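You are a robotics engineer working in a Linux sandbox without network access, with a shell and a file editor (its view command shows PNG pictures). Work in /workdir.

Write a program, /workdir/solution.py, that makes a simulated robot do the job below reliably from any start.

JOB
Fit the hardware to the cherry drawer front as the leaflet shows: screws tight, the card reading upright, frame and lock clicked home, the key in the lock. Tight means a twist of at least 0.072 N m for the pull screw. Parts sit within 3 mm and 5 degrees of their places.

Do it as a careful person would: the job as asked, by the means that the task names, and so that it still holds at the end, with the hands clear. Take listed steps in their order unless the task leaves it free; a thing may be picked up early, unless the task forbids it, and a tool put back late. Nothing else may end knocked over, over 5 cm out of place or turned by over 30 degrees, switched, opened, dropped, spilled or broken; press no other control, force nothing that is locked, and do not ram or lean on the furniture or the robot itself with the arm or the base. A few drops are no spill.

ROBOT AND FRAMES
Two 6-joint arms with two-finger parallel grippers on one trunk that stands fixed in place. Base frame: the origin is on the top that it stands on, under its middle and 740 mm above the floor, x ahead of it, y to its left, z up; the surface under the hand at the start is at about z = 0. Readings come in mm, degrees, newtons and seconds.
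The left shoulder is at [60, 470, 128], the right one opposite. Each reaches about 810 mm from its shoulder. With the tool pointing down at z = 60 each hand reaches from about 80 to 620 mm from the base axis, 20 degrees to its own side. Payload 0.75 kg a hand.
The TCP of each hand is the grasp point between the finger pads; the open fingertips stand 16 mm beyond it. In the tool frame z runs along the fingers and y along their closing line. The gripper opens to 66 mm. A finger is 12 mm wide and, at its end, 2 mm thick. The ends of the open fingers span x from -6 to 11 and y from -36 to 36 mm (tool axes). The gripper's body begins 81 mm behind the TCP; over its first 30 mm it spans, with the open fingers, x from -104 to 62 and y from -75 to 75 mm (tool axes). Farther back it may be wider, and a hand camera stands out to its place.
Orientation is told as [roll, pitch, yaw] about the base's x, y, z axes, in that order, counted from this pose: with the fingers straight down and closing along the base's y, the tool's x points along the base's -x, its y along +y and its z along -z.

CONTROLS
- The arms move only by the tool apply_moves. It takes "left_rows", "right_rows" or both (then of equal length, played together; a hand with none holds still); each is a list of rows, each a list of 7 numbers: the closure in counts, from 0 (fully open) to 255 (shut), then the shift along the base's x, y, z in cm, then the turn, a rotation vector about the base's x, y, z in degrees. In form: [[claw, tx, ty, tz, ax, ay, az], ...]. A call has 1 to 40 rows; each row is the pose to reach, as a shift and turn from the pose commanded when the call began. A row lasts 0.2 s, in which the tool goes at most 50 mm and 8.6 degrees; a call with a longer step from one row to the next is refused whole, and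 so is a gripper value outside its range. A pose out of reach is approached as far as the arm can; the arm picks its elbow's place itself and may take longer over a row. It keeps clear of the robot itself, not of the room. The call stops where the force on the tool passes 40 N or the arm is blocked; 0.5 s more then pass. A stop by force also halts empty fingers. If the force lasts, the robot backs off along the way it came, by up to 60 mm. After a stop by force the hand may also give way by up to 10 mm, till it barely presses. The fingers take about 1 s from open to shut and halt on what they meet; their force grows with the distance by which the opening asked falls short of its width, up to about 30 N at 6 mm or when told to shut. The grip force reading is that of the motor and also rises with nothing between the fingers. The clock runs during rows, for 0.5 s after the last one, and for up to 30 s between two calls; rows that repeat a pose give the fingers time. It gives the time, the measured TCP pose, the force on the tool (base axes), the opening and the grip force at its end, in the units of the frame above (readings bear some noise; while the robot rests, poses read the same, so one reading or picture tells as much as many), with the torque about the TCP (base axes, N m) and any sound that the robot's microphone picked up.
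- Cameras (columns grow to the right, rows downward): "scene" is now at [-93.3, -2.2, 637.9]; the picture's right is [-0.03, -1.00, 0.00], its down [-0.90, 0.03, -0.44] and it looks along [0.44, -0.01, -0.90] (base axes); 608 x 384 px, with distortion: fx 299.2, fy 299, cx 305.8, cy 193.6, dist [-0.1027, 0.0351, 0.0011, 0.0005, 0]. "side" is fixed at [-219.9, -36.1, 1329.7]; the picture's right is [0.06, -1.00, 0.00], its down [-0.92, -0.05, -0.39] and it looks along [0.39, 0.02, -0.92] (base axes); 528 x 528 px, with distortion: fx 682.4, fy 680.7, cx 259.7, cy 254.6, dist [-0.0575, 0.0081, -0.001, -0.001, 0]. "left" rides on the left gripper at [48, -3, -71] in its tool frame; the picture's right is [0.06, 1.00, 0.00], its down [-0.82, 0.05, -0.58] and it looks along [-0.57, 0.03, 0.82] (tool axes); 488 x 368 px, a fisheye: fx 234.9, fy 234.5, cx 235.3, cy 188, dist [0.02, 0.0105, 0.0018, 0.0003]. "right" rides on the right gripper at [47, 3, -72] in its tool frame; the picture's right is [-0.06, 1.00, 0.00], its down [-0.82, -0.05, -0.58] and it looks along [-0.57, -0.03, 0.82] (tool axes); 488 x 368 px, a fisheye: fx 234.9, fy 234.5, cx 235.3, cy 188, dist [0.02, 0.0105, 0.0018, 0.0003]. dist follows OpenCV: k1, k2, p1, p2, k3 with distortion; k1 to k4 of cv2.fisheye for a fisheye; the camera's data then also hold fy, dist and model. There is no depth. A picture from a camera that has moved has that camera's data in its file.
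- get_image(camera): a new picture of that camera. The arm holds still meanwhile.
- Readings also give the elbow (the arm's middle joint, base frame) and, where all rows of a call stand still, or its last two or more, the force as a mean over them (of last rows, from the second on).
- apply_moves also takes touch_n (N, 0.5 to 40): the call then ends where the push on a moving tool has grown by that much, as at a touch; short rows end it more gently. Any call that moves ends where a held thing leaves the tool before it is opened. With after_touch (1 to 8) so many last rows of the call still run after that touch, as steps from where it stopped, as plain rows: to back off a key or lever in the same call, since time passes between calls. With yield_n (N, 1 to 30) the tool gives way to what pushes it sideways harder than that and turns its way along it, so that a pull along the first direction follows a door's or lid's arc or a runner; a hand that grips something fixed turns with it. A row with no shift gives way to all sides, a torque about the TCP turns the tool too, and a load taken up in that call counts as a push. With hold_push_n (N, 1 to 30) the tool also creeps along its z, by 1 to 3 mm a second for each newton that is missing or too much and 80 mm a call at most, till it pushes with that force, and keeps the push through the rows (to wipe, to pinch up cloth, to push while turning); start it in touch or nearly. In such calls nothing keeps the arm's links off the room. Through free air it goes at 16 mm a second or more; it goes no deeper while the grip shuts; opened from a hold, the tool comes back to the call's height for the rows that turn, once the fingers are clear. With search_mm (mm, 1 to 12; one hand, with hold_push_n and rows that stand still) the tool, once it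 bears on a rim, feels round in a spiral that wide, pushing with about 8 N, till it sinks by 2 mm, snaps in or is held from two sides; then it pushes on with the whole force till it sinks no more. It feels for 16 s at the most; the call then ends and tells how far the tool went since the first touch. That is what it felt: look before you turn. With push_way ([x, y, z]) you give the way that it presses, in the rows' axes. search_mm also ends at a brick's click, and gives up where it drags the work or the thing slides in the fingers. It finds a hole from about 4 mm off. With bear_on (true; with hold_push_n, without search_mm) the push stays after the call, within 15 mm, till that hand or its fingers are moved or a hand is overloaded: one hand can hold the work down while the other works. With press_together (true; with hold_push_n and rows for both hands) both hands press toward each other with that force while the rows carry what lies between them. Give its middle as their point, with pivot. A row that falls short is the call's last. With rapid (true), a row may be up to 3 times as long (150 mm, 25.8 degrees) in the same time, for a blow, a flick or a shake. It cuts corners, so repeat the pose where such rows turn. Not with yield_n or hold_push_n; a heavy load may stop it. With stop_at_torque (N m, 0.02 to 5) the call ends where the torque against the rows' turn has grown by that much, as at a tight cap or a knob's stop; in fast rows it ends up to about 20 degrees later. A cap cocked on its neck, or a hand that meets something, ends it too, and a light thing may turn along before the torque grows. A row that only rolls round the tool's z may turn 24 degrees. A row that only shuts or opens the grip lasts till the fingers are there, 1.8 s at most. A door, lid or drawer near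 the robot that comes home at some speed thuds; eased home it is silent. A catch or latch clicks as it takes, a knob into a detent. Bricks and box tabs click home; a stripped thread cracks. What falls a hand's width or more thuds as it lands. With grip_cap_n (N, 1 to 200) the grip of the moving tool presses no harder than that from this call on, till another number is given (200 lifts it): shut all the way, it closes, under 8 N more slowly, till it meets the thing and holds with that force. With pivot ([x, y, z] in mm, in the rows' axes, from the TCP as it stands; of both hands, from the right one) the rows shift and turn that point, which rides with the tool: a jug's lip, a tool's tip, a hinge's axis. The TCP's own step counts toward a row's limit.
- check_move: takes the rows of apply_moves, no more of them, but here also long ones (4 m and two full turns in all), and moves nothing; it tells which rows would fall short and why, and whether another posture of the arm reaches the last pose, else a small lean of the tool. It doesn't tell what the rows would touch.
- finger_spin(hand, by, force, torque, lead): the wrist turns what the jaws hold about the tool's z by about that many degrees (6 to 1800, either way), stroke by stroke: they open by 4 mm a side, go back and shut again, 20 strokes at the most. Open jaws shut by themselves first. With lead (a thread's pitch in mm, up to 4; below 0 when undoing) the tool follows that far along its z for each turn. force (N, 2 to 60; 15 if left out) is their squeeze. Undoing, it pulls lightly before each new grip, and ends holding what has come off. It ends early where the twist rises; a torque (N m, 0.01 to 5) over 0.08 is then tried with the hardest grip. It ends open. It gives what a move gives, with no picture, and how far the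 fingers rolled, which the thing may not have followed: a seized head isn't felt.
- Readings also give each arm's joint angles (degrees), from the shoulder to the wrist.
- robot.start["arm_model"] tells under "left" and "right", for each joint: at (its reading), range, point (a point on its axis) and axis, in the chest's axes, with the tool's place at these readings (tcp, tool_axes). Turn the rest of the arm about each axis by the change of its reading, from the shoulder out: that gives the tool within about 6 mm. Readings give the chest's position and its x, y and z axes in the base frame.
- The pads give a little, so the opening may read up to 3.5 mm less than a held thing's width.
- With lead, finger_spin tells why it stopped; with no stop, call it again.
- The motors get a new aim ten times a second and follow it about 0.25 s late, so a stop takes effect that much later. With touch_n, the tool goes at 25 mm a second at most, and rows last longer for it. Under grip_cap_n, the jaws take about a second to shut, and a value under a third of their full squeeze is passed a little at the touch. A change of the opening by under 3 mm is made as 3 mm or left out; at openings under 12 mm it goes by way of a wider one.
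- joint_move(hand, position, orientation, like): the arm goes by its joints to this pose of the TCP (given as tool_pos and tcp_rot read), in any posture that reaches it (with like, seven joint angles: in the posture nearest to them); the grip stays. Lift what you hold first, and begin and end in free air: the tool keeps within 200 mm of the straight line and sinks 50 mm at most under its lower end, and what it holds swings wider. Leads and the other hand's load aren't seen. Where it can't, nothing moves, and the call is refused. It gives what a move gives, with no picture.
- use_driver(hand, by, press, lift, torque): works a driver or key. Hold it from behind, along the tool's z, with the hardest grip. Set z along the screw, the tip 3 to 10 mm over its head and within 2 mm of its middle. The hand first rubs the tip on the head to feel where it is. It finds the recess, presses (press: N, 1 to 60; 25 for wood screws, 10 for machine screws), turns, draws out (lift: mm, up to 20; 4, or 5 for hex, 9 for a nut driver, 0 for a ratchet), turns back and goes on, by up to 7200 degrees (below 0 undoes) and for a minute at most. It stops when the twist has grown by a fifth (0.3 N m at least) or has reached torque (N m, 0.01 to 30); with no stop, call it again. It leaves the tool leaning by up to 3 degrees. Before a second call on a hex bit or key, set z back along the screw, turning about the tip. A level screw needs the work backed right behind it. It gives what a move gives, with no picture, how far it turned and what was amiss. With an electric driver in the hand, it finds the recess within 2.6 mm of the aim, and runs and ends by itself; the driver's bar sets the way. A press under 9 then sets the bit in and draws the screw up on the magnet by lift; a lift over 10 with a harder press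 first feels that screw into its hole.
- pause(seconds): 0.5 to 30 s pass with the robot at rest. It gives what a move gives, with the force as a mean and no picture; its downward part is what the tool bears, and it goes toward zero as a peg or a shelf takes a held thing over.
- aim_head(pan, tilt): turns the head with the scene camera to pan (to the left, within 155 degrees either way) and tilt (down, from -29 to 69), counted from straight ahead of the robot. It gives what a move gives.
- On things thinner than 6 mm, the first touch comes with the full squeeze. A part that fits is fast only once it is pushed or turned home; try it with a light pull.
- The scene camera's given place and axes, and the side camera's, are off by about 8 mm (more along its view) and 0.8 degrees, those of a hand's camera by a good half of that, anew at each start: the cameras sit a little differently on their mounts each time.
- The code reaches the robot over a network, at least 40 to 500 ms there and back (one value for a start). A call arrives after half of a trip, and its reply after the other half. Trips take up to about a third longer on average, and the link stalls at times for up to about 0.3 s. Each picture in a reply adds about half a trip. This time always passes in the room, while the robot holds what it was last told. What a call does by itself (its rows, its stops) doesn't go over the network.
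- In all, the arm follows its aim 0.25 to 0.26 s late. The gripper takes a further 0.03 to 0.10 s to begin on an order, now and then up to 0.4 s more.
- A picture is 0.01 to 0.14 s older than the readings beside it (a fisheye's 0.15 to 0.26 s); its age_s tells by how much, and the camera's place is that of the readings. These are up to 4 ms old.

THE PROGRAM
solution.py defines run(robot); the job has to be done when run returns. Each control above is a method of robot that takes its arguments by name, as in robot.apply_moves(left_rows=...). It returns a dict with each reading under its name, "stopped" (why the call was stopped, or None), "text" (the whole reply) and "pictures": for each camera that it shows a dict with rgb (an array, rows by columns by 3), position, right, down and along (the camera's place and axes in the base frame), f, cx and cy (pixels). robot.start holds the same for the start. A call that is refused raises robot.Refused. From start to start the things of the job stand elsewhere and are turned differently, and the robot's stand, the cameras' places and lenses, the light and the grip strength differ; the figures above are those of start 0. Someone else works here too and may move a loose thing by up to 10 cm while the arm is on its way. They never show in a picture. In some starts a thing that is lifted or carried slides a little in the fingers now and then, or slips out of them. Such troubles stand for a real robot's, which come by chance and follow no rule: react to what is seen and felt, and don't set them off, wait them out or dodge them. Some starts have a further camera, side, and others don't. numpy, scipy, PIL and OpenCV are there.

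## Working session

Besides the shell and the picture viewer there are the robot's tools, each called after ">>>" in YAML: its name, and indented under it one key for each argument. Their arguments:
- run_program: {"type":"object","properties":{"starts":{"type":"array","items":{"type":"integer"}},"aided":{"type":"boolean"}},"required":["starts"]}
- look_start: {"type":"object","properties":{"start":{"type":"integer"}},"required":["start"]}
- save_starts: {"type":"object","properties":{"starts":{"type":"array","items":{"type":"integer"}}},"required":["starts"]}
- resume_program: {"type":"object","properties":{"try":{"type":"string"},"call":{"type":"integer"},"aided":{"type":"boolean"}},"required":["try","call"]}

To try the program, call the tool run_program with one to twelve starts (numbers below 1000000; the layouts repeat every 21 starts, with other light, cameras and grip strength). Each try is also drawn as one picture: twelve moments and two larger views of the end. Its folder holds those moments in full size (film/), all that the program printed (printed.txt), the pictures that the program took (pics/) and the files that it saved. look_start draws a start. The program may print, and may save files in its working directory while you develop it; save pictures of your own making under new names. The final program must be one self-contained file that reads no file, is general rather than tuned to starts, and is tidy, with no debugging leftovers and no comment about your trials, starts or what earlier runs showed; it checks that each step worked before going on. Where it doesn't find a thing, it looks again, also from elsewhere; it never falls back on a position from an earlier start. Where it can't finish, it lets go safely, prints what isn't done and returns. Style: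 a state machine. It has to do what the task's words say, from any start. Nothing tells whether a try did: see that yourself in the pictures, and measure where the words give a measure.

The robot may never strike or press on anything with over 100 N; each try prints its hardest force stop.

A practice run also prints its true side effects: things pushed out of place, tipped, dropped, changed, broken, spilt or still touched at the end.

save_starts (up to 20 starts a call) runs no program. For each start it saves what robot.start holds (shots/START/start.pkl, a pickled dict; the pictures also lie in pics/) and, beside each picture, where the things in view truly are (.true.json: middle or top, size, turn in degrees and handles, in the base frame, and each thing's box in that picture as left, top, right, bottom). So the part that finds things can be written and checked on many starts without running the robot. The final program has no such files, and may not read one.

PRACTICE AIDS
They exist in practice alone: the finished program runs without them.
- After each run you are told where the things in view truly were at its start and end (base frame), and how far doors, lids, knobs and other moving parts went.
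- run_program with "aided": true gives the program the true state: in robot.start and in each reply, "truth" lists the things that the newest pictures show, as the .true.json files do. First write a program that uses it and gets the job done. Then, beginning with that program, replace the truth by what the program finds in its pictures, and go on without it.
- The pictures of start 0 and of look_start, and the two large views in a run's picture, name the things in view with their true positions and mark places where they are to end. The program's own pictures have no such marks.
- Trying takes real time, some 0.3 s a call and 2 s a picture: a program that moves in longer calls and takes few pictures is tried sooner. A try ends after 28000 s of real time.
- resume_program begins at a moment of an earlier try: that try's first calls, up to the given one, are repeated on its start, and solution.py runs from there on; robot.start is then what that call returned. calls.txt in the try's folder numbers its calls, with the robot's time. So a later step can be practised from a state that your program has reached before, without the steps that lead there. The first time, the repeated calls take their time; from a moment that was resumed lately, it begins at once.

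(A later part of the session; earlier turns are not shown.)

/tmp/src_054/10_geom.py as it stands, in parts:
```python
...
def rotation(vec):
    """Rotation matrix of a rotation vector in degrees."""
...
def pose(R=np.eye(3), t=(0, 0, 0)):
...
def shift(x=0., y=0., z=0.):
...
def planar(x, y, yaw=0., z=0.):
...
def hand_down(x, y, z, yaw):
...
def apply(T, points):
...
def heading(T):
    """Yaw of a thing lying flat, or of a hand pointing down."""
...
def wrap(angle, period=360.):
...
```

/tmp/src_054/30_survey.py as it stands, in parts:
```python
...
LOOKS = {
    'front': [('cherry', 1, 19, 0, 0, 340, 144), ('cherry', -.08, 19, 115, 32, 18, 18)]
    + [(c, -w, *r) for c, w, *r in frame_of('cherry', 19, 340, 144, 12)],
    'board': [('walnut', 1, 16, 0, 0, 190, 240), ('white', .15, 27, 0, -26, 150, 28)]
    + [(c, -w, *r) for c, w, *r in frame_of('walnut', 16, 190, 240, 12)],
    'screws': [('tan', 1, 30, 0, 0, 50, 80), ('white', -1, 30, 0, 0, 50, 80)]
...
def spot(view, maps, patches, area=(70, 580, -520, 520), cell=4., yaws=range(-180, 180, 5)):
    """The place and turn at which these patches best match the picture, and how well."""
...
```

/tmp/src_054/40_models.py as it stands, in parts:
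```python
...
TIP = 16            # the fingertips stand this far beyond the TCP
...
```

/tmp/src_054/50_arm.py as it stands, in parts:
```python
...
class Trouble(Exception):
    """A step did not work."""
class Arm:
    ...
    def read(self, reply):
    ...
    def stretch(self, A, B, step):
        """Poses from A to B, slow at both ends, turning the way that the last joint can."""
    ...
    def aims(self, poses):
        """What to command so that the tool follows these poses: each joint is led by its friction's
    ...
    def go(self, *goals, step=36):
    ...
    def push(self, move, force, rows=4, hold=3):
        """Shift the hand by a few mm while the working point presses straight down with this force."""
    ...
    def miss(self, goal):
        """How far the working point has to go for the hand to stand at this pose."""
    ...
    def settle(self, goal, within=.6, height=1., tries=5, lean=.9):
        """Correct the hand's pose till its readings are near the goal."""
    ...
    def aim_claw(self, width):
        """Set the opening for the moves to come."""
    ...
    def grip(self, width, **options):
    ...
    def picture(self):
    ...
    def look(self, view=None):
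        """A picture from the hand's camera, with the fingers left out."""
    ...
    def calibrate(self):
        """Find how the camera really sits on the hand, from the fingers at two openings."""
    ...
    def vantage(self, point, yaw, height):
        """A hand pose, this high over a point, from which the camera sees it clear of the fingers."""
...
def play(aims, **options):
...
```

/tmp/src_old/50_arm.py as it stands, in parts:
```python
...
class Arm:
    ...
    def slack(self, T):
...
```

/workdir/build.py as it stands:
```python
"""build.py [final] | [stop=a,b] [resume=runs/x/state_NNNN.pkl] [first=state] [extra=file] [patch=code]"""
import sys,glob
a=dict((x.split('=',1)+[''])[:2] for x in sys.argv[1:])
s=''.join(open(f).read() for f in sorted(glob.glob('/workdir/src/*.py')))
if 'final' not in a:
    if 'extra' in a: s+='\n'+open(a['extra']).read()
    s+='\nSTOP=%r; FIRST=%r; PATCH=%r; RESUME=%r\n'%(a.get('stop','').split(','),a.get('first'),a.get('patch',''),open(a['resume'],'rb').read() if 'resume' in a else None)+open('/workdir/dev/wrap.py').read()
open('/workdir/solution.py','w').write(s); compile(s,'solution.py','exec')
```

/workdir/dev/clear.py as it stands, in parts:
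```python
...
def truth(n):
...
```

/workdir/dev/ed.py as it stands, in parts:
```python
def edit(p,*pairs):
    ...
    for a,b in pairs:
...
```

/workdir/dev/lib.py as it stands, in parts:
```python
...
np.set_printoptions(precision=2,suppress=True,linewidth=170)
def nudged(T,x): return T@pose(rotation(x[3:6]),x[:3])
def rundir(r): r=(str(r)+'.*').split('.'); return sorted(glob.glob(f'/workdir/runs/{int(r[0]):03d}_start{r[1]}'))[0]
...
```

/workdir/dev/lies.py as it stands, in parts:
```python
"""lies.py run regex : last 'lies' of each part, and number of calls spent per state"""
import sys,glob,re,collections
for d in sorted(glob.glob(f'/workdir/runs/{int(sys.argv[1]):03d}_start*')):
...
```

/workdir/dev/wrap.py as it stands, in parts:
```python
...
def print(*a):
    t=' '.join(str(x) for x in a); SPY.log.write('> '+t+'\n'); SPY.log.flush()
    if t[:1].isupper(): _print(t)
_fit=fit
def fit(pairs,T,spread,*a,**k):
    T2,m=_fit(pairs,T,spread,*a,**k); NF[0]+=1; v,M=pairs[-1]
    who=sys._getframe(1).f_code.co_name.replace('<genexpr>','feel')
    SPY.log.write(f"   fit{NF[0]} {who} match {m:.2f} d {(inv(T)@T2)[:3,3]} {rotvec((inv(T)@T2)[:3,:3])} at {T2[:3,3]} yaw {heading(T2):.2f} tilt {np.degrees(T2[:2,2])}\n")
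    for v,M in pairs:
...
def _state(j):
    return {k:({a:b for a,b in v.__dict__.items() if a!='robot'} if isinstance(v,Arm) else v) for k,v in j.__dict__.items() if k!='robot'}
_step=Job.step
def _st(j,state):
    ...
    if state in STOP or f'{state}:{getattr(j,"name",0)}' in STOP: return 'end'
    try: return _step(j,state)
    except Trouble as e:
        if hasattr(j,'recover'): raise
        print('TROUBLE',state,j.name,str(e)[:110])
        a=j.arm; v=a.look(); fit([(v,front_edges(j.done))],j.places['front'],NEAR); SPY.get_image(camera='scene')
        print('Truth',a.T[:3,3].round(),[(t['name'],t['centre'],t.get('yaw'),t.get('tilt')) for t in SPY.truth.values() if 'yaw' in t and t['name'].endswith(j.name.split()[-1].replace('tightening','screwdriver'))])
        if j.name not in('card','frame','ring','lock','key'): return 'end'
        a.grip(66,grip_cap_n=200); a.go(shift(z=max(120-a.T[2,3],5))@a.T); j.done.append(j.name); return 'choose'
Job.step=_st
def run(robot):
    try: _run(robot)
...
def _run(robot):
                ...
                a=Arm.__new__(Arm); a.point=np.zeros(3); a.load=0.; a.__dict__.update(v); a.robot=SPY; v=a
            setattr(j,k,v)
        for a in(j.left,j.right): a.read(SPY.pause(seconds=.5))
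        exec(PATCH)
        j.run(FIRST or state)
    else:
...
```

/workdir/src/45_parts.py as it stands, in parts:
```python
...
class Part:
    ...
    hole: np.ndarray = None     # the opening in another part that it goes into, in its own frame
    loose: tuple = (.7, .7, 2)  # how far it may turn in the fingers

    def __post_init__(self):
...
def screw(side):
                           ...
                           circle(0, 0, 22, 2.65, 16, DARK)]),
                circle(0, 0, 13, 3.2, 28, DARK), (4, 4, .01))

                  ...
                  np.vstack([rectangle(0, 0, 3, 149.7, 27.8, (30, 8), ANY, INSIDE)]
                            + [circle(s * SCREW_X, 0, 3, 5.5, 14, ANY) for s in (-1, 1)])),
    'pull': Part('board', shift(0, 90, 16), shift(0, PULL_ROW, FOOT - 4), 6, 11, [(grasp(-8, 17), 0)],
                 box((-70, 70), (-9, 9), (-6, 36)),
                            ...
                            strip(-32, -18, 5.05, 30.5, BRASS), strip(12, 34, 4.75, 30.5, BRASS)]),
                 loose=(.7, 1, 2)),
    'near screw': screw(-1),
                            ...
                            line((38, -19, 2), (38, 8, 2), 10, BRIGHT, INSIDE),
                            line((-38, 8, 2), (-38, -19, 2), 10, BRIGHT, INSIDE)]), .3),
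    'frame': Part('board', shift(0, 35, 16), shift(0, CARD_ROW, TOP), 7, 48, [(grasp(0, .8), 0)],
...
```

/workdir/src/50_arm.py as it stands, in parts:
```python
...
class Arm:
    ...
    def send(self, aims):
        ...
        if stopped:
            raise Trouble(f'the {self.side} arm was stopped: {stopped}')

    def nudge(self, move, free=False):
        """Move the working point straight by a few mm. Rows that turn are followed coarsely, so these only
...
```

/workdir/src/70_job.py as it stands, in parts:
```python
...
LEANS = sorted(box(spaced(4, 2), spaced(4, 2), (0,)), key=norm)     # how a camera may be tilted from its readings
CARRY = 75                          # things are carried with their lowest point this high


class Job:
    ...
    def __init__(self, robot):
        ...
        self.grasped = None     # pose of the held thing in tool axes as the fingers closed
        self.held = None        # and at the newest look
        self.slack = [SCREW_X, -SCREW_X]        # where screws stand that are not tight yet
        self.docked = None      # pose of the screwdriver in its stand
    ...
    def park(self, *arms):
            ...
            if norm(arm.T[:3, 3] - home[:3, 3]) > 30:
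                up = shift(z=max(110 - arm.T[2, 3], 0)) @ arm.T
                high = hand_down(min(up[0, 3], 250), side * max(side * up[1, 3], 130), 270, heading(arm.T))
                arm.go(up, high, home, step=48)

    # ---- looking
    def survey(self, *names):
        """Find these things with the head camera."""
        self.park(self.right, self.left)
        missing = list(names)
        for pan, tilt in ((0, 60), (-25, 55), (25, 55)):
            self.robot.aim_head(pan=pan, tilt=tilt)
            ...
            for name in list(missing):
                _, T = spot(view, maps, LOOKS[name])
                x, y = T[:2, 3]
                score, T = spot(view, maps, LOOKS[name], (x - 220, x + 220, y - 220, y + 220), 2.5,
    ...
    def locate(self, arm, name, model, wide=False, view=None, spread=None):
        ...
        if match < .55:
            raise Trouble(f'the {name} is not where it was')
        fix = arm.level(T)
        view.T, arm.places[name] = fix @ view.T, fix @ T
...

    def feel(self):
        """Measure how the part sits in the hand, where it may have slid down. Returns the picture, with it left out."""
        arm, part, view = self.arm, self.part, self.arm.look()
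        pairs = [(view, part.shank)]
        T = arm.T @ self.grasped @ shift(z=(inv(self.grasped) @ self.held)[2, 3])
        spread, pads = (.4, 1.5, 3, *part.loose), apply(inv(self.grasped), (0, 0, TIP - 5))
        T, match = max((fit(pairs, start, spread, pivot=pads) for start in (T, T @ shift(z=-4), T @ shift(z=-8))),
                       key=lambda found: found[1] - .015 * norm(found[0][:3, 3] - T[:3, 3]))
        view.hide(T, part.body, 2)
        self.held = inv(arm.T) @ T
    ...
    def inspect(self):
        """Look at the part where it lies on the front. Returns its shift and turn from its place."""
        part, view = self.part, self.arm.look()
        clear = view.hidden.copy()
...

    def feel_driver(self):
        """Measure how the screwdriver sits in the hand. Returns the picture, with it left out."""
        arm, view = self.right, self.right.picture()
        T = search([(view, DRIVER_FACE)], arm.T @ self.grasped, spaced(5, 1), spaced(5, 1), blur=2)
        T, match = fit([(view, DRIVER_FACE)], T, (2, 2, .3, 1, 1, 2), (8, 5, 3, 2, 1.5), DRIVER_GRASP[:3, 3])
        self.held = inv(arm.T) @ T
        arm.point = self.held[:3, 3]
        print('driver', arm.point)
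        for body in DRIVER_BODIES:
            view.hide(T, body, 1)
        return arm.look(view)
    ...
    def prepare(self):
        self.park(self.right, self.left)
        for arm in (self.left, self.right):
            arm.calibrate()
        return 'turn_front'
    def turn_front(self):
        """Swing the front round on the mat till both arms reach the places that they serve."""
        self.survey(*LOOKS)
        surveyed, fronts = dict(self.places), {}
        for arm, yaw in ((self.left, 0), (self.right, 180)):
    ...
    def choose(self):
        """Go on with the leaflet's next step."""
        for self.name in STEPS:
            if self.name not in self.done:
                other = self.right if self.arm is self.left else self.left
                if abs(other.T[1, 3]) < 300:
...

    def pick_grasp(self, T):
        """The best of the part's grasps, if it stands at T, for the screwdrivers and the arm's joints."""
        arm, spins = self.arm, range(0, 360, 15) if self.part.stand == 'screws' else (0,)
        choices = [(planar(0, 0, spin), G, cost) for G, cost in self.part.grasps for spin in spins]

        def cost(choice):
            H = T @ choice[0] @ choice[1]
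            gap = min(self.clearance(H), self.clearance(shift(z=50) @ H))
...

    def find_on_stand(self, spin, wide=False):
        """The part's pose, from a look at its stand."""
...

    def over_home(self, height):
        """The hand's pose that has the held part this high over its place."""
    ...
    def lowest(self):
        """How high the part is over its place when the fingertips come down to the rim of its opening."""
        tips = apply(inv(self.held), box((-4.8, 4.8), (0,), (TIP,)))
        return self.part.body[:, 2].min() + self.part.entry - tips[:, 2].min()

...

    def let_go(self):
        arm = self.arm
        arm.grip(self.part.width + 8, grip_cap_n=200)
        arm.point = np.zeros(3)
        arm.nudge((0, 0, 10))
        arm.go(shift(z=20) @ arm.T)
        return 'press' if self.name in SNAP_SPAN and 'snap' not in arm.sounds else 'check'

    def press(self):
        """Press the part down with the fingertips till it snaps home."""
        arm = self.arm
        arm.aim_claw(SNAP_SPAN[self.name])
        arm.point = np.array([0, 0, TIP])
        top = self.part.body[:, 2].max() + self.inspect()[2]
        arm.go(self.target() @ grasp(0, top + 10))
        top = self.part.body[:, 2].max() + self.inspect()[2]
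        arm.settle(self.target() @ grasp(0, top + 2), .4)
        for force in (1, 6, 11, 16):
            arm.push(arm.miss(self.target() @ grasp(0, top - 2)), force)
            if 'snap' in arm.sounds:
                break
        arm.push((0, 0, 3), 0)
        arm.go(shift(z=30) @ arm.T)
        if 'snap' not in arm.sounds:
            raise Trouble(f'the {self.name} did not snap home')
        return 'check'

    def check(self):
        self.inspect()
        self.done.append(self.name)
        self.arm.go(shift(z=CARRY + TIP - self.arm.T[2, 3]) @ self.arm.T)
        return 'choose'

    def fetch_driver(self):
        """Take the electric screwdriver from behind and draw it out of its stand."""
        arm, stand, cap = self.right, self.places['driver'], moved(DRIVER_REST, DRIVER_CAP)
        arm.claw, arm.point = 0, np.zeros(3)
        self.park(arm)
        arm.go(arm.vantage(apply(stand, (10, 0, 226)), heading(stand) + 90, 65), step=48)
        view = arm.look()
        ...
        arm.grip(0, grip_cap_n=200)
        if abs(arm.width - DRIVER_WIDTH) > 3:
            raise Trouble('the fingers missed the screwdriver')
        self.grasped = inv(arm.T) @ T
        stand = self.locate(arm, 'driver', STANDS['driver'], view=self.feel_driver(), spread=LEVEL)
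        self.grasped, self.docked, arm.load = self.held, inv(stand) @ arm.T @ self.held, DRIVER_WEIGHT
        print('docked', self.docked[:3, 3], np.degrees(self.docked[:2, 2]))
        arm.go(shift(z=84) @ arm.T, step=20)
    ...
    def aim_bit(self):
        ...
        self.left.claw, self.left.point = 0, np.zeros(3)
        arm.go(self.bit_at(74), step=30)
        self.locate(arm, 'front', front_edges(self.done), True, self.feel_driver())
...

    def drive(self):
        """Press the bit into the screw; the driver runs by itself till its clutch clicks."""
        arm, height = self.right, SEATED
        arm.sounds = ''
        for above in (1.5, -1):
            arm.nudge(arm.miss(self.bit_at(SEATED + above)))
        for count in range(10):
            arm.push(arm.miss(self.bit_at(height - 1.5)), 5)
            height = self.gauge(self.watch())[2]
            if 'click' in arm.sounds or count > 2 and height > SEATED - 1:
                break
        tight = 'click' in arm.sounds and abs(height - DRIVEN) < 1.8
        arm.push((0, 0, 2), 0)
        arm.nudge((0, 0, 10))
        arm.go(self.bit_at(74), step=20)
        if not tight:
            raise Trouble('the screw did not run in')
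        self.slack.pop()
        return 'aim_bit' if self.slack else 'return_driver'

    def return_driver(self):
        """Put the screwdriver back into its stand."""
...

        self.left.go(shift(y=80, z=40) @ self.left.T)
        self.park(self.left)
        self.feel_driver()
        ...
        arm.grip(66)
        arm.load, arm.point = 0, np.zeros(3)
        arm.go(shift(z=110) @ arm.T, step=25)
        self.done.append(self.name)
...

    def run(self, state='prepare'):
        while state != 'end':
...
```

```bash
cd /workdir && python3 - <<'E'
import sys,re; sys.path.insert(0,'dev')
from ed import edit
s=open('src/70_job.py').read()
s=re.sub(r"^(\s+)print\('",r"\1note('",s,flags=re.M); open('src/70_job.py','w').write(s)
def between(p,a,b,new):
    s=open(p).read(); i=s.index(a); j=s.index(b,i); open(p,'w').write(s[:i]+new+s[j:])
J='src/70_job.py'
edit(J,("""CARRY = 75                          # things are carried with their lowest point this high
""","""CARRY = 66                          # things are carried with their lowest point this high
PATIENCE = 7                        # troubles that are put up with in one step


class Missing(Trouble):
    \"\"\"A thing is not where it was last seen.\"\"\"

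    def __init__(self, name):
        super().__init__(f'the {name} is not where it was')
        self.name = name
"""),
("""        self.held = None        # and at the newest look
""","""        self.held = None        # and at the newest look; None for an empty hand
        self.loose = None       # pose of the present part if it is neither on its stand nor in the hand
        self.troubles = []      # those of the present step, each with the state that it came up in
"""),
("""            raise Trouble(f'the {name} is not where it was')
        fix""","""            raise Missing(name)
        fix"""),
("""                up = shift(z=max(110 - arm.T[2, 3], 0)) @ arm.T
                high = hand_down(min(up[0, 3], 250), side * max(side * up[1, 3], 130), 270, heading(arm.T))
                arm.go(up, high, home, step=48)
""","""                up = shift(y=80 * (arm is self.left and self.name == 'tightening'), z=max(110 - arm.T[2, 3], 0)) @ arm.T
                y = max(up[1, 3], 280) if arm is self.left else min(up[1, 3], -130)
                arm.go(up, hand_down(min(up[0, 3], 250), y, 270, heading(arm.T)), home, step=48)
"""),
("""                _, T = spot(view, maps, LOOKS[name])
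""","""                last = self.places.get(name)
                _, T = spot(view, maps, LOOKS[name], yaws=spaced(180, 5) if last is None else heading(last) + spaced(60, 5))
"""),
("""        self.survey(*LOOKS)
""","""        self.left.places, self.right.places = {}, {}
        self.survey(*LOOKS)
"""),
("""        arm, part, view = self.arm, self.part, self.arm.look()
        pairs = [(view, part.shank)]
""","""        arm, part, view = self.arm, self.part, self.arm.look()
        if not self.gripping():
            raise Trouble(f'the {self.name} has slipped out of the fingers')
        pairs = [(view, part.shank)]
"""),
("""        T, match = max((fit(pairs, start, spread, pivot=pads) for start in (T, T @ shift(z=-4), T @ shift(z=-8))),
                       key=lambda found: found[1] - .015 * norm(found[0][:3, 3] - T[:3, 3]))
        view.hide""","""        found, match = max((fit(pairs, T @ shift(z=z), spread, pivot=pads) for z in (0, -4, -8)),
                           key=lambda found: found[1] - .015 * norm(found[0][:3, 3] - T[:3, 3]))
        T = found if match > .5 else arm.T @ self.held
        view.hide"""),
("""    def feel(self):
""","""    def gripping(self):
        \"\"\"Whether the fingers stand as wide as the thing that they should hold.\"\"\"
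        return -3.6 < self.arm.width - (self.part.width if self.name in PARTS else DRIVER_WIDTH) < 2

    def feel(self):
"""),
("""Returns its shift and turn from its place.\"\"\"
        part, view""","""Returns its shift and turn from its place.\"\"\"
        part, view"""),
("""        note('   lies', self.offset(T), match)
        return self.offset(T)
""","""        note('   lies', self.offset(T), match)
        if match < .45:
            raise Trouble(f'the {self.name} is not at its place')
        self.loose = T
        return self.offset(T)
"""),
("""        for arm in (self.left, self.right):
            arm.calibrate()""","""        for arm in (self.left, self.right):
            arm.calibrate()"""),
("""        for self.name in STEPS:
            if self.name not in self.done:
                other""","""        self.loose, self.troubles = None, []
        for self.name in STEPS:
            if self.name not in self.done:
                other"""),
("""        self.park(self.right, self.left)
        return 'end'
""","""        return 'finish'
"""))
between(J,"    def feel_driver(self):","        arm.point = self.held[:3, 3]",'''    def feel_driver(self):
        """Measure how the screwdriver sits in the hand. Returns the picture, with it left out."""
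        arm, view = self.right, self.right.picture()
        if not self.gripping():
            raise Trouble('the screwdriver has slipped out of the fingers')
        pairs, pads = [(view, DRIVER_FACE)], apply(inv(self.held), (0, 0, 0))
        T = search(pairs, arm.T @ self.held, spaced(5, 1), spaced(5, 1), blur=2)
        T, match = fit(pairs, T, (2, 2, .3, 1, 1, 2), (8, 5, 3, 2, 1.5), pads)
        self.held = inv(arm.T) @ T
''')
between(J,"    def pick_grasp(self, T):","        def cost(choice):",'''    def pick_grasp(self, T):
        """The best of the part's grasps, if it stands at T, for the screwdrivers and the arm's joints."""
        arm, part = self.arm, self.part
        spins = range(0, 360, part.period if self.loose is not None or part.stand == 'screws' else 360)
        choices = [(planar(0, 0, spin), G, cost) for G, cost in part.grasps for spin in spins]

''')
between(J,"    def find_on_stand(self","    def over_home",'''    def find_part(self, wide=False):
        """The part's pose, from a look at its stand or at where it has come to lie."""
        arm, part, view = self.arm, self.part, self.arm.look()
        if self.loose is None:
            T = self.locate(arm, part.stand, stand_edges(part.stand, self.done), wide, view) @ part.rest
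            return T if self.name == 'key' else fit([(view, part.edges)], T, (2, 2, .2, .1, .1, 1))[0]
        span = spaced(24, 2) if wide else spaced(8, 1)
        starts = self.loose, search([(view, part.edges)], self.loose, span, span, yaws=spaced(6, 3), blur=1.5)
        T, match = max((fit([(view, part.edges)], T, LYING) for T in starts), key=lambda found: found[1])
        if match < .55:
            raise Trouble(f'the {self.name} is not where it lay')
        self.loose = T
        return T

    def seek(self):
        """Look round the place where the part was lost."""
        arm, part, lost = self.arm, self.part, self.loose
        arm.claw = 0
        for x, y, turn in ((0, 0, 45), (0, 0, 180), (110, 0, 180), (-110, 0, 180), (0, 110, 180), (0, -110, 180)):
            middle = planar(*lost[:2, 3] + (x, y), heading(lost), -part.body[:, 2].min())
            self.travel(arm, arm.vantage((*middle[:2, 3], 0), heading(arm.T), 130))
            view = arm.look()
            for name in set(self.done) & set(PARTS):
                view.hide(self.places['front'] @ PARTS[name].home, PARTS[name].body)
            T, match = hunt(view, part.edges, middle, spaced(min(turn, part.period / 2), 5))
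            note('hunt', T[:3, 3], heading(T), np.degrees(T[:2, 2]), match)
            if match > .6:
                self.loose = T
                return 'take'
        raise Trouble(f'the {self.name} is nowhere to be seen')

    def take(self):
        """Pick the part up."""
        arm, part, G = self.arm, self.part, None
        arm.point, arm.sounds = np.zeros(3), ''
        arm.aim_claw(part.width + (18 if self.loose is None else 10))
        T = self.places[part.stand] @ part.rest if self.loose is None else self.loose
        for _ in range(2):
            last, (spin, G) = G, self.pick_grasp(T)
            if G is not last:
                self.travel(arm, shift(z=80) @ T @ spin @ G)
                T, turn = self.find_part(wide=True), spin
        if self.loose is not None:
            # The open fingertips must stay clear of what it lies on.
            tips = apply(G, FINGERTIPS)[:, 2].min()
            G = shift(z=max(.2 + 7 * abs((T @ turn)[2, 1]) - tips, 0)) @ G
        for height in (40, 14):
            arm.go(T @ turn @ shift(z=height) @ G, step=25)
            T = self.find_part()
        arm.settle(T @ turn @ shift(z=4) @ G, 1, 1.5)
        arm.settle(T @ turn @ G, .8, .5, 7)
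        T = self.find_part() @ turn
        note('grasp', (inv(T @ G) @ arm.T)[:3, 3])
        self.grasped = inv(arm.T) @ T
        self.grasped[1, 3] -= apply(self.grasped, G[:3, 3])[1]
        arm.grip(0, grip_cap_n=CARD_GRIP if self.name == 'card' else 200)
        note('width', arm.width)
        if not self.gripping():
            raise Trouble(f'the fingers missed the {self.name}')
        self.held = self.grasped
        for rise in (6, 12):
            arm.nudge((0, 0, rise))
        self.feel()
        arm.go(shift(z=CARRY - apply(arm.T, arm.point)[2]) @ arm.T)
        self.feel()
        return 'carry'

''')
edit(J,("box((-4.8, 4.8), (0,), (TIP,)))\n        return","FINGERTIPS)\n        return"),
("LEANS =","FINGERTIPS = box((-4.8, 4.8), (0,), (TIP,))\nLEANS ="))
between(J,"    def let_go(self):","    def fetch_driver",'''    def let_go(self):
        arm = self.arm
        arm.grip(self.part.width + 8, grip_cap_n=200)
        self.loose, self.held, arm.point = arm.T @ self.held, None, np.zeros(3)
        arm.nudge((0, 0, 10))
        arm.go(shift(z=20) @ arm.T)
        return 'check'

    def check(self):
        """See how the part lies, and have it pressed or taken up again if need be."""
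        arm, part, off = self.arm, self.part, self.inspect()
        if norm(off[:2]) > part.slack or off[2] > 4.5 or abs(off[5]) > 3 * part.turn:
            raise Trouble(f'the {self.name} lies beside its place')
        if self.name in SNAP_SPAN and 'snap' not in arm.sounds and (off[2] > .9 or not self.troubles):
            return 'press'
        self.done.append(self.name)
        arm.go(shift(z=CARRY + TIP - arm.T[2, 3]) @ arm.T)
        return 'choose'

    def press(self):
        """Press the part down with the fingertips till it snaps home."""
        arm = self.arm
        arm.aim_claw(SNAP_SPAN[self.name])
        arm.point = np.array([0, 0, TIP])
        top = self.part.body[:, 2].max() + self.offset(self.loose)[2]
        arm.go(self.target() @ grasp(0, top + 10))
        top = self.part.body[:, 2].max() + self.inspect()[2]
        arm.settle(self.target() @ grasp(0, top + 2), .4)
        for force in (1, 6, 11, 16):
            arm.push(arm.miss(self.target() @ grasp(0, top - 2)), force)
            if 'snap' in arm.sounds:
                break
        arm.push((0, 0, 3), 0)
        arm.go(shift(z=30) @ arm.T)
        if 'snap' not in arm.sounds:
            raise Trouble(f'the {self.name} was not heard to snap home')
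        return 'check'

''')
edit(J,("""        if abs(arm.width - DRIVER_WIDTH) > 3:
            raise Trouble('the fingers missed the screwdriver')
        self.grasped = inv(arm.T) @ T
        stand = self.locate(arm, 'driver', STANDS['driver'], view=self.feel_driver(), spread=LEVEL)
        self.grasped, self.docked, arm.load = self.held, inv(stand) @ arm.T @ self.held, DRIVER_WEIGHT
""","""        if not self.gripping():
            raise Trouble('the fingers missed the screwdriver')
        self.held, self.docked, arm.load = inv(arm.T) @ T, DRIVER_REST, DRIVER_WEIGHT
        stand = self.locate(arm, 'driver', STANDS['driver'], view=self.feel_driver(), spread=LEVEL)
        self.docked = inv(stand) @ arm.T @ self.held
"""),("arm.go(self.bit_at(74), step=30)","arm.go(self.bit_at(82), step=18)"))
between(J,"    def drive(self):","    def return_driver",'''    def drive(self):
        """Press the bit into the screw; the driver runs by itself till its clutch clicks."""
        arm, seat = self.right, self.bit_at(SEATED)
        arm.sounds = ''
        for above in (1.5, -1):
            arm.nudge(arm.miss(shift(z=above) @ seat))
        sunk = []
        while 'click' not in arm.sounds and (len(sunk) < 3 or sunk[-3] + .4 < sunk[-1] < 9):
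            arm.push((*arm.miss(seat)[:2], -1.5), 5)
            sunk.append(arm.miss(seat)[2])
        height = self.gauge(self.watch())[2]
        note('sunk', np.array(sunk), arm.sounds)
        arm.push((0, 0, 2), 0)
        arm.nudge((0, 0, 10))
        arm.go(self.bit_at(76), step=15)
        if 'click' not in arm.sounds or abs(height - DRIVEN) > 2.5:
            raise Trouble('the screw did not run in')
        self.slack.pop()
        return 'aim_bit' if self.slack else 'return_driver'

''')
edit(J,("""        self.left.go(shift(y=80, z=40) @ self.left.T)
""",""),("        arm.load, arm.point = 0, np.zeros(3)\n","        self.held, arm.load, arm.point = None, 0, np.zeros(3)\n"))
between(J,"    def run(self, state","def run(robot)",'''    def withdraw(self):
        """Lift the working hand clear. If it has lost what it held, note where, and open it."""
        arm, before = self.arm, self.arm.T
        if self.held is None:
            arm.grip(min(arm.width + 10, 66), grip_cap_n=200)
        top = 256 if self.held is not None else 274
        arm.rise(top - arm.T[2, 3] if self.name == 'tightening' else min(30, 130 - arm.T[2, 3]))
        if self.held is not None and not self.gripping():
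            self.loose, self.held, arm.load = before @ self.held, None, 0
            arm.grip(66, grip_cap_n=200)

    def recover(self):
        """After a trouble: get clear, then take the step up again from a fresh look."""
        state, trouble = self.troubles[-1]
        if len(self.troubles) > PATIENCE:
            return 'give_up'
        if self.name is None:
            for arm in (self.left, self.right):
                arm.rise(120 - arm.T[2, 3])
            return 'prepare' if state == 'prepare' else 'turn_front'
        if self.name in SNAP_SPAN and self.held is not None and 'snap' in self.arm.sounds:
            return 'let_go'
        self.withdraw()
        if isinstance(trouble, Missing) and (trouble.name != 'driver' or self.held is None):
            self.survey(trouble.name)
        if self.name in self.done:
            return 'choose'
        if self.name == 'tightening':
            self.park(self.left)
            if self.held is None:
                return 'fetch_driver' if self.slack else 'choose'
            return 'aim_bit' if self.slack else 'return_driver'
        if self.held is not None:
            return 'carry'
        if self.loose is None:
            return 'take'
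        near = norm(self.offset(self.loose)[:3]) < 12 and norm(self.arm.T[:2, 3] - self.loose[:2, 3]) < 60
        return 'check' if near and state not in ('check', 'seek', 'take') else 'seek'

    def give_up(self):
        """Put down what the hand holds."""
        arm = self.arm
        if self.held is not None and self.name == 'tightening':
            self.withdraw()
            self.return_driver()
        elif self.held is not None:
            low = shift(z=-apply(arm.T, arm.point)[2]) @ arm.T
            play({arm: arm.aims(arm.stretch(arm.T, low, 10))}, touch_n=15)
            self.held = None
        self.withdraw()
        return 'finish'

    def finish(self):
        """Take the hands away."""
        self.park(self.right, self.left)
        return 'end'

    def run(self, state='prepare'):
        while state != 'end':
            try:
                state = self.step(state)
            except (Trouble, self.robot.Refused) as trouble:
                print(f'Trouble in {state}: {trouble}')
                self.troubles.append((state, trouble))
                state = {'give_up': 'finish', 'finish': 'end'}.get(state, 'recover')
        left = [name for name in STEPS if name not in self.done]
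        print('Not done: ' + ', '.join(left) if left else 'All the hardware is fitted.')

    def step(self, state):
        return getattr(self, state)()


''')
edit('src/50_arm.py',("    def nudge(self, move, free=False):",'''    def rise(self, height):
        """Lift the hand by this much, or as far as it gets."""
        if height > 0:
            play({self: self.aims(self.stretch(self.T, shift(z=height) @ self.T, 12))})

    def nudge(self, move, free=False):'''),("was stopped: {stopped}')","was stopped: ' + stopped.split(';')[0])"))
open('src/25_edges.py','a').write('''

LYING = (4, 4, 5, 6, 4, 4)      # how far off the pose of a dropped part may be


def hunt(view, model, T, yaws):
    """Look for a part that lies within 10 cm of T, on the mat or on something, level or tilted.
    Returns its pose and the share of its edges that were found."""
    best = (T, 0.)
    for offset in box(spaced(66, 66), spaced(66, 66), (0, 8, 17)):
        start = search([(view, model[::2])], shift(*offset) @ T, spaced(33, 3), spaced(33, 3), yaws=yaws, blur=2)
        for roll in (0, -16, 16):
            found, match = fit([(view, model)], start @ pose(rotation((roll, 0, 0))), LYING, (7, 5, 3, 2, 1.5))
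            match *= view.sees(project(view, found, model)[1]).mean()
            best = max(best, (found, match), key=lambda pair: pair[1])
    return best
''')
P='src/45_parts.py'
edit(P,("    loose: tuple = (.7, .7, 2)  # how far it may turn in the fingers\n","    swivel: tuple = (.7, .7, 2)     # how far it may turn in the fingers\n    period: int = 180           # the least turn that leaves it the same\n    slack: float = 2.5          # how far from its place it may seem to lie\n"),
("(4, 4, .01))","(4, 4, .01), 15)"),("loose=(.7, 1, 2))","swivel=(.7, 1, 2))"),
("for s in (-1, 1)])),\n    'pull'","for s in (-1, 1)]), slack=1),\n    'pull'"),
("BRIGHT, INSIDE)]), .3),","BRIGHT, INSIDE)]), .3, period=360),"),("                 180),\n    'lock'","                 180, period=15, slack=1.5),\n    'lock'"))
edit(J,("*part.loose)","*part.swivel)"))
# dev wrapper
W='dev/wrap.py'
s=open(W).read(); i=s.index("    try: return _step(j,state)"); j=s.index("Job.step=_st")
s=s[:i]+'''    try: return _step(j,state)
    except Trouble as e:
        nm=(j.name or 'front').split()[-1].replace('tightening','screwdriver')
        note('truth',j.arm.T[:3,3].round(),[(t['name'],t['centre'],t.get('yaw'),t.get('tilt')) for t in SPY.truth.values() if 'yaw' in t and t['name'].endswith(nm)])
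        raise
'''+s[j:]
s=s.replace("_fit=fit\n","def note(*a): print(*a)\n_fit=fit\n").replace("""    if t[:1].isupper(): _print(t)""","""    if t[:1].isupper(): _print(f'{SPY.n}',t[:100])""")
s=s.replace("T2,m=_fit(pairs,T,spread,*a,**k); NF[0]+=1; v,M=pairs[-1]\n    who=sys._getframe(1).f_code.co_name.replace('<genexpr>','feel')\n",
"T2,m=_fit(pairs,T,spread,*a,**k); f=sys._getframe(1); who=(f.f_back if f.f_code.co_name=='<genexpr>' else f).f_code.co_name\n    if who=='hunt' and hasattr(pairs[0][0],'_n'): return T2,m\n    NF[0]+=1; v,M=pairs[-1]\n")
s=s.replace("            setattr(j,k,v)\n","            setattr(j,k,v)\n        j.__dict__.setdefault('loose',None); j.__dict__.setdefault('troubles',[])\n        if (FIRST or state) in('take','choose','fetch_driver','check','press'): j.held=None\n")
s=s.replace("if k!='robot'} if isinstance(v,Arm) else v) for k,v in j.__dict__.items() if k!='robot'}","if k!='robot'} if isinstance(v,Arm) else v) for k,v in j.__dict__.items() if k not in('robot','troubles')}").replace("if a!='robot'} if isinstance(v,Arm) else v) for k,v in j.__dict__.items() if k!='robot'}","if a!='robot'} if isinstance(v,Arm) else v) for k,v in j.__dict__.items() if k not in('robot','troubles')}")
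open(W,'w').write(s)
edit('build.py',("if 'final' not in a:","if 'final' in a: s=re.sub(r'^ +note\\(.*\\n','',s,flags=re.M)\nelse:"),("import sys,glob","import sys,glob,re"))
edit('dev/lib.py',("def nudged(","def note(*a): pass\ndef nudged("))
E
grep -n "troubles" dev/wrap.py | cut -c1-80; python3 build.py && grep -E "^===" runs/055_start17/log.txt | sed -n '20,36p' | cut -c5-50 | paste -sd'|'
cat > dev/t7.py <<'E'
from lib import *
for r in ('55.17','55.10','55.14'):
  L=[(n,c) for n,w,c,st,pt in fitlist(r) if w=='feel_driver']; out=[]
  for n,c in L:
    pairs,T,sp,T2,m=loadfit(r,n); v=pairs[0][0]
    F=[fit([(v,DRIVER_FACE)],T2@shift(z=z),(2,2,3,1,1,2),(8,5,3,2,1.5),(0,0,164)) for z in(0,-6,-12)]
    out.append(f'{c}: {m:.2f} '+'/'.join('%.1f,%.2f'%((inv(T2)@U)[2,3],k) for U,k in F))
  print(r,' | '.join(out))
E
cd dev; python3 t7.py
```

```text
39:    return {k:({a:b for a,b in v.__dict__.items() if a!='robot'} if isinstanc
63:        j.__dict__.setdefault('loose',None); j.__dict__.setdefault('troubles'
check near screw after call 169 t=304.2|choose near screw after call 171 t=306.5|take far screw after call 171 t=306.5|carry far screw after call 188 t=332.5|insert far screw after call 192 t=342.5|let_go far screw after call 235 t=404.6|check far screw after call 238 t=410.8|choose far screw after call 240 t=413.3|fetch_driver tightening after call 240 t=413.3|aim_bit tightening after call 256 t=455.8|drive tightening after call 270 t=486.5|aim_bit tightening after call 281 t=506.0|drive tightening after call 295 t=529.9|return_driver tightening after call 306 t=549.|choose tightening after call 328 t=599.1|take card after call 328 t=599.1|carry card after call 345 t=631.2
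55.17 255: 0.73 7.4,0.97/3.2,0.85/-12.0,0.64 | 258: 0.79 3.5,0.85/-6.2,0.76/-13.2,0.71 | 260: 0.76 6.0,0.88/1.0,0.80/-12.6,0.65 | 283: 0.74 6.4,0.86/-0.7,0.77/-12.0,0.64 | 285: 0.73 4.9,0.86/-2.5,0.74/-16.9,0.67 | 309: 0.85 4.3,0.91/0.4,0.88/-5.8,0.77 | 311: 0.95 0.7,0.95/-0.3,0.95/-2.8,0.91 | 316: 0.95 0.5,0.95/-0.4,0.97/-3.2,0.89 | 320: 0.95 0.5,0.95/-0.5,0.95/-3.0,0.88 | 323: 0.95 0.5,0.95/-0.3,0.97/-3.1,0.91
55.10 202: 0.73 9.1,0.98/-1.5,0.68/-12.0,0.65 | 205: 0.79 9.7,0.98/-4.1,0.80/-7.5,0.68 | 207: 0.73 9.8,0.95/-5.9,0.71/-13.7,0.70 | 232: 0.76 -7.1,0.79/-8.7,0.79/-11.0,0.76 | 234: 0.74 9.9,0.94/-6.0,0.67/-11.7,0.70 | 261: 0.74 10.8,0.95/-5.2,0.71/-11.4,0.70 | 263: 0.74 10.6,0.95/-5.9,0.68/-12.0,0.65 | 267: 0.71 10.3,0.94/-6.0,0.73/-12.0,0.67 | 269: 0.74 10.3,0.98/-6.0,0.71/-12.0,0.65 | 274: 0.73 10.3,0.94/-5.9,0.68/-12.0,0.65
55.14 235: 0.68 10.5,0.92/-5.9,0.67/-12.0,0.65 | 238: 0.71 10.8,0.95/-9.4,0.70/-11.8,0.71 | 240: 0.73 10.8,0.95/-6.0,0.68/-12.0,0.65 | 267: 0.82 -0.8,0.80/-3.8,0.79/-6.6,0.77 | 269: 0.74 10.6,0.92/-6.0,0.67/-12.0,0.64 | 295: 0.80 -0.6,0.82/-3.5,0.79/-7.0,0.74 | 297: 0.65 10.0,0.83/-5.2,0.67/-12.0,0.59 | 302: 0.65 10.6,0.86/-4.8,0.67/-12.0,0.61 | 307: 0.67 9.7,0.82/-6.0,0.64/-12.0,0.61 | 312: 0.68 9.2,0.89/4.2,0.79/-12.0,0.61
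```

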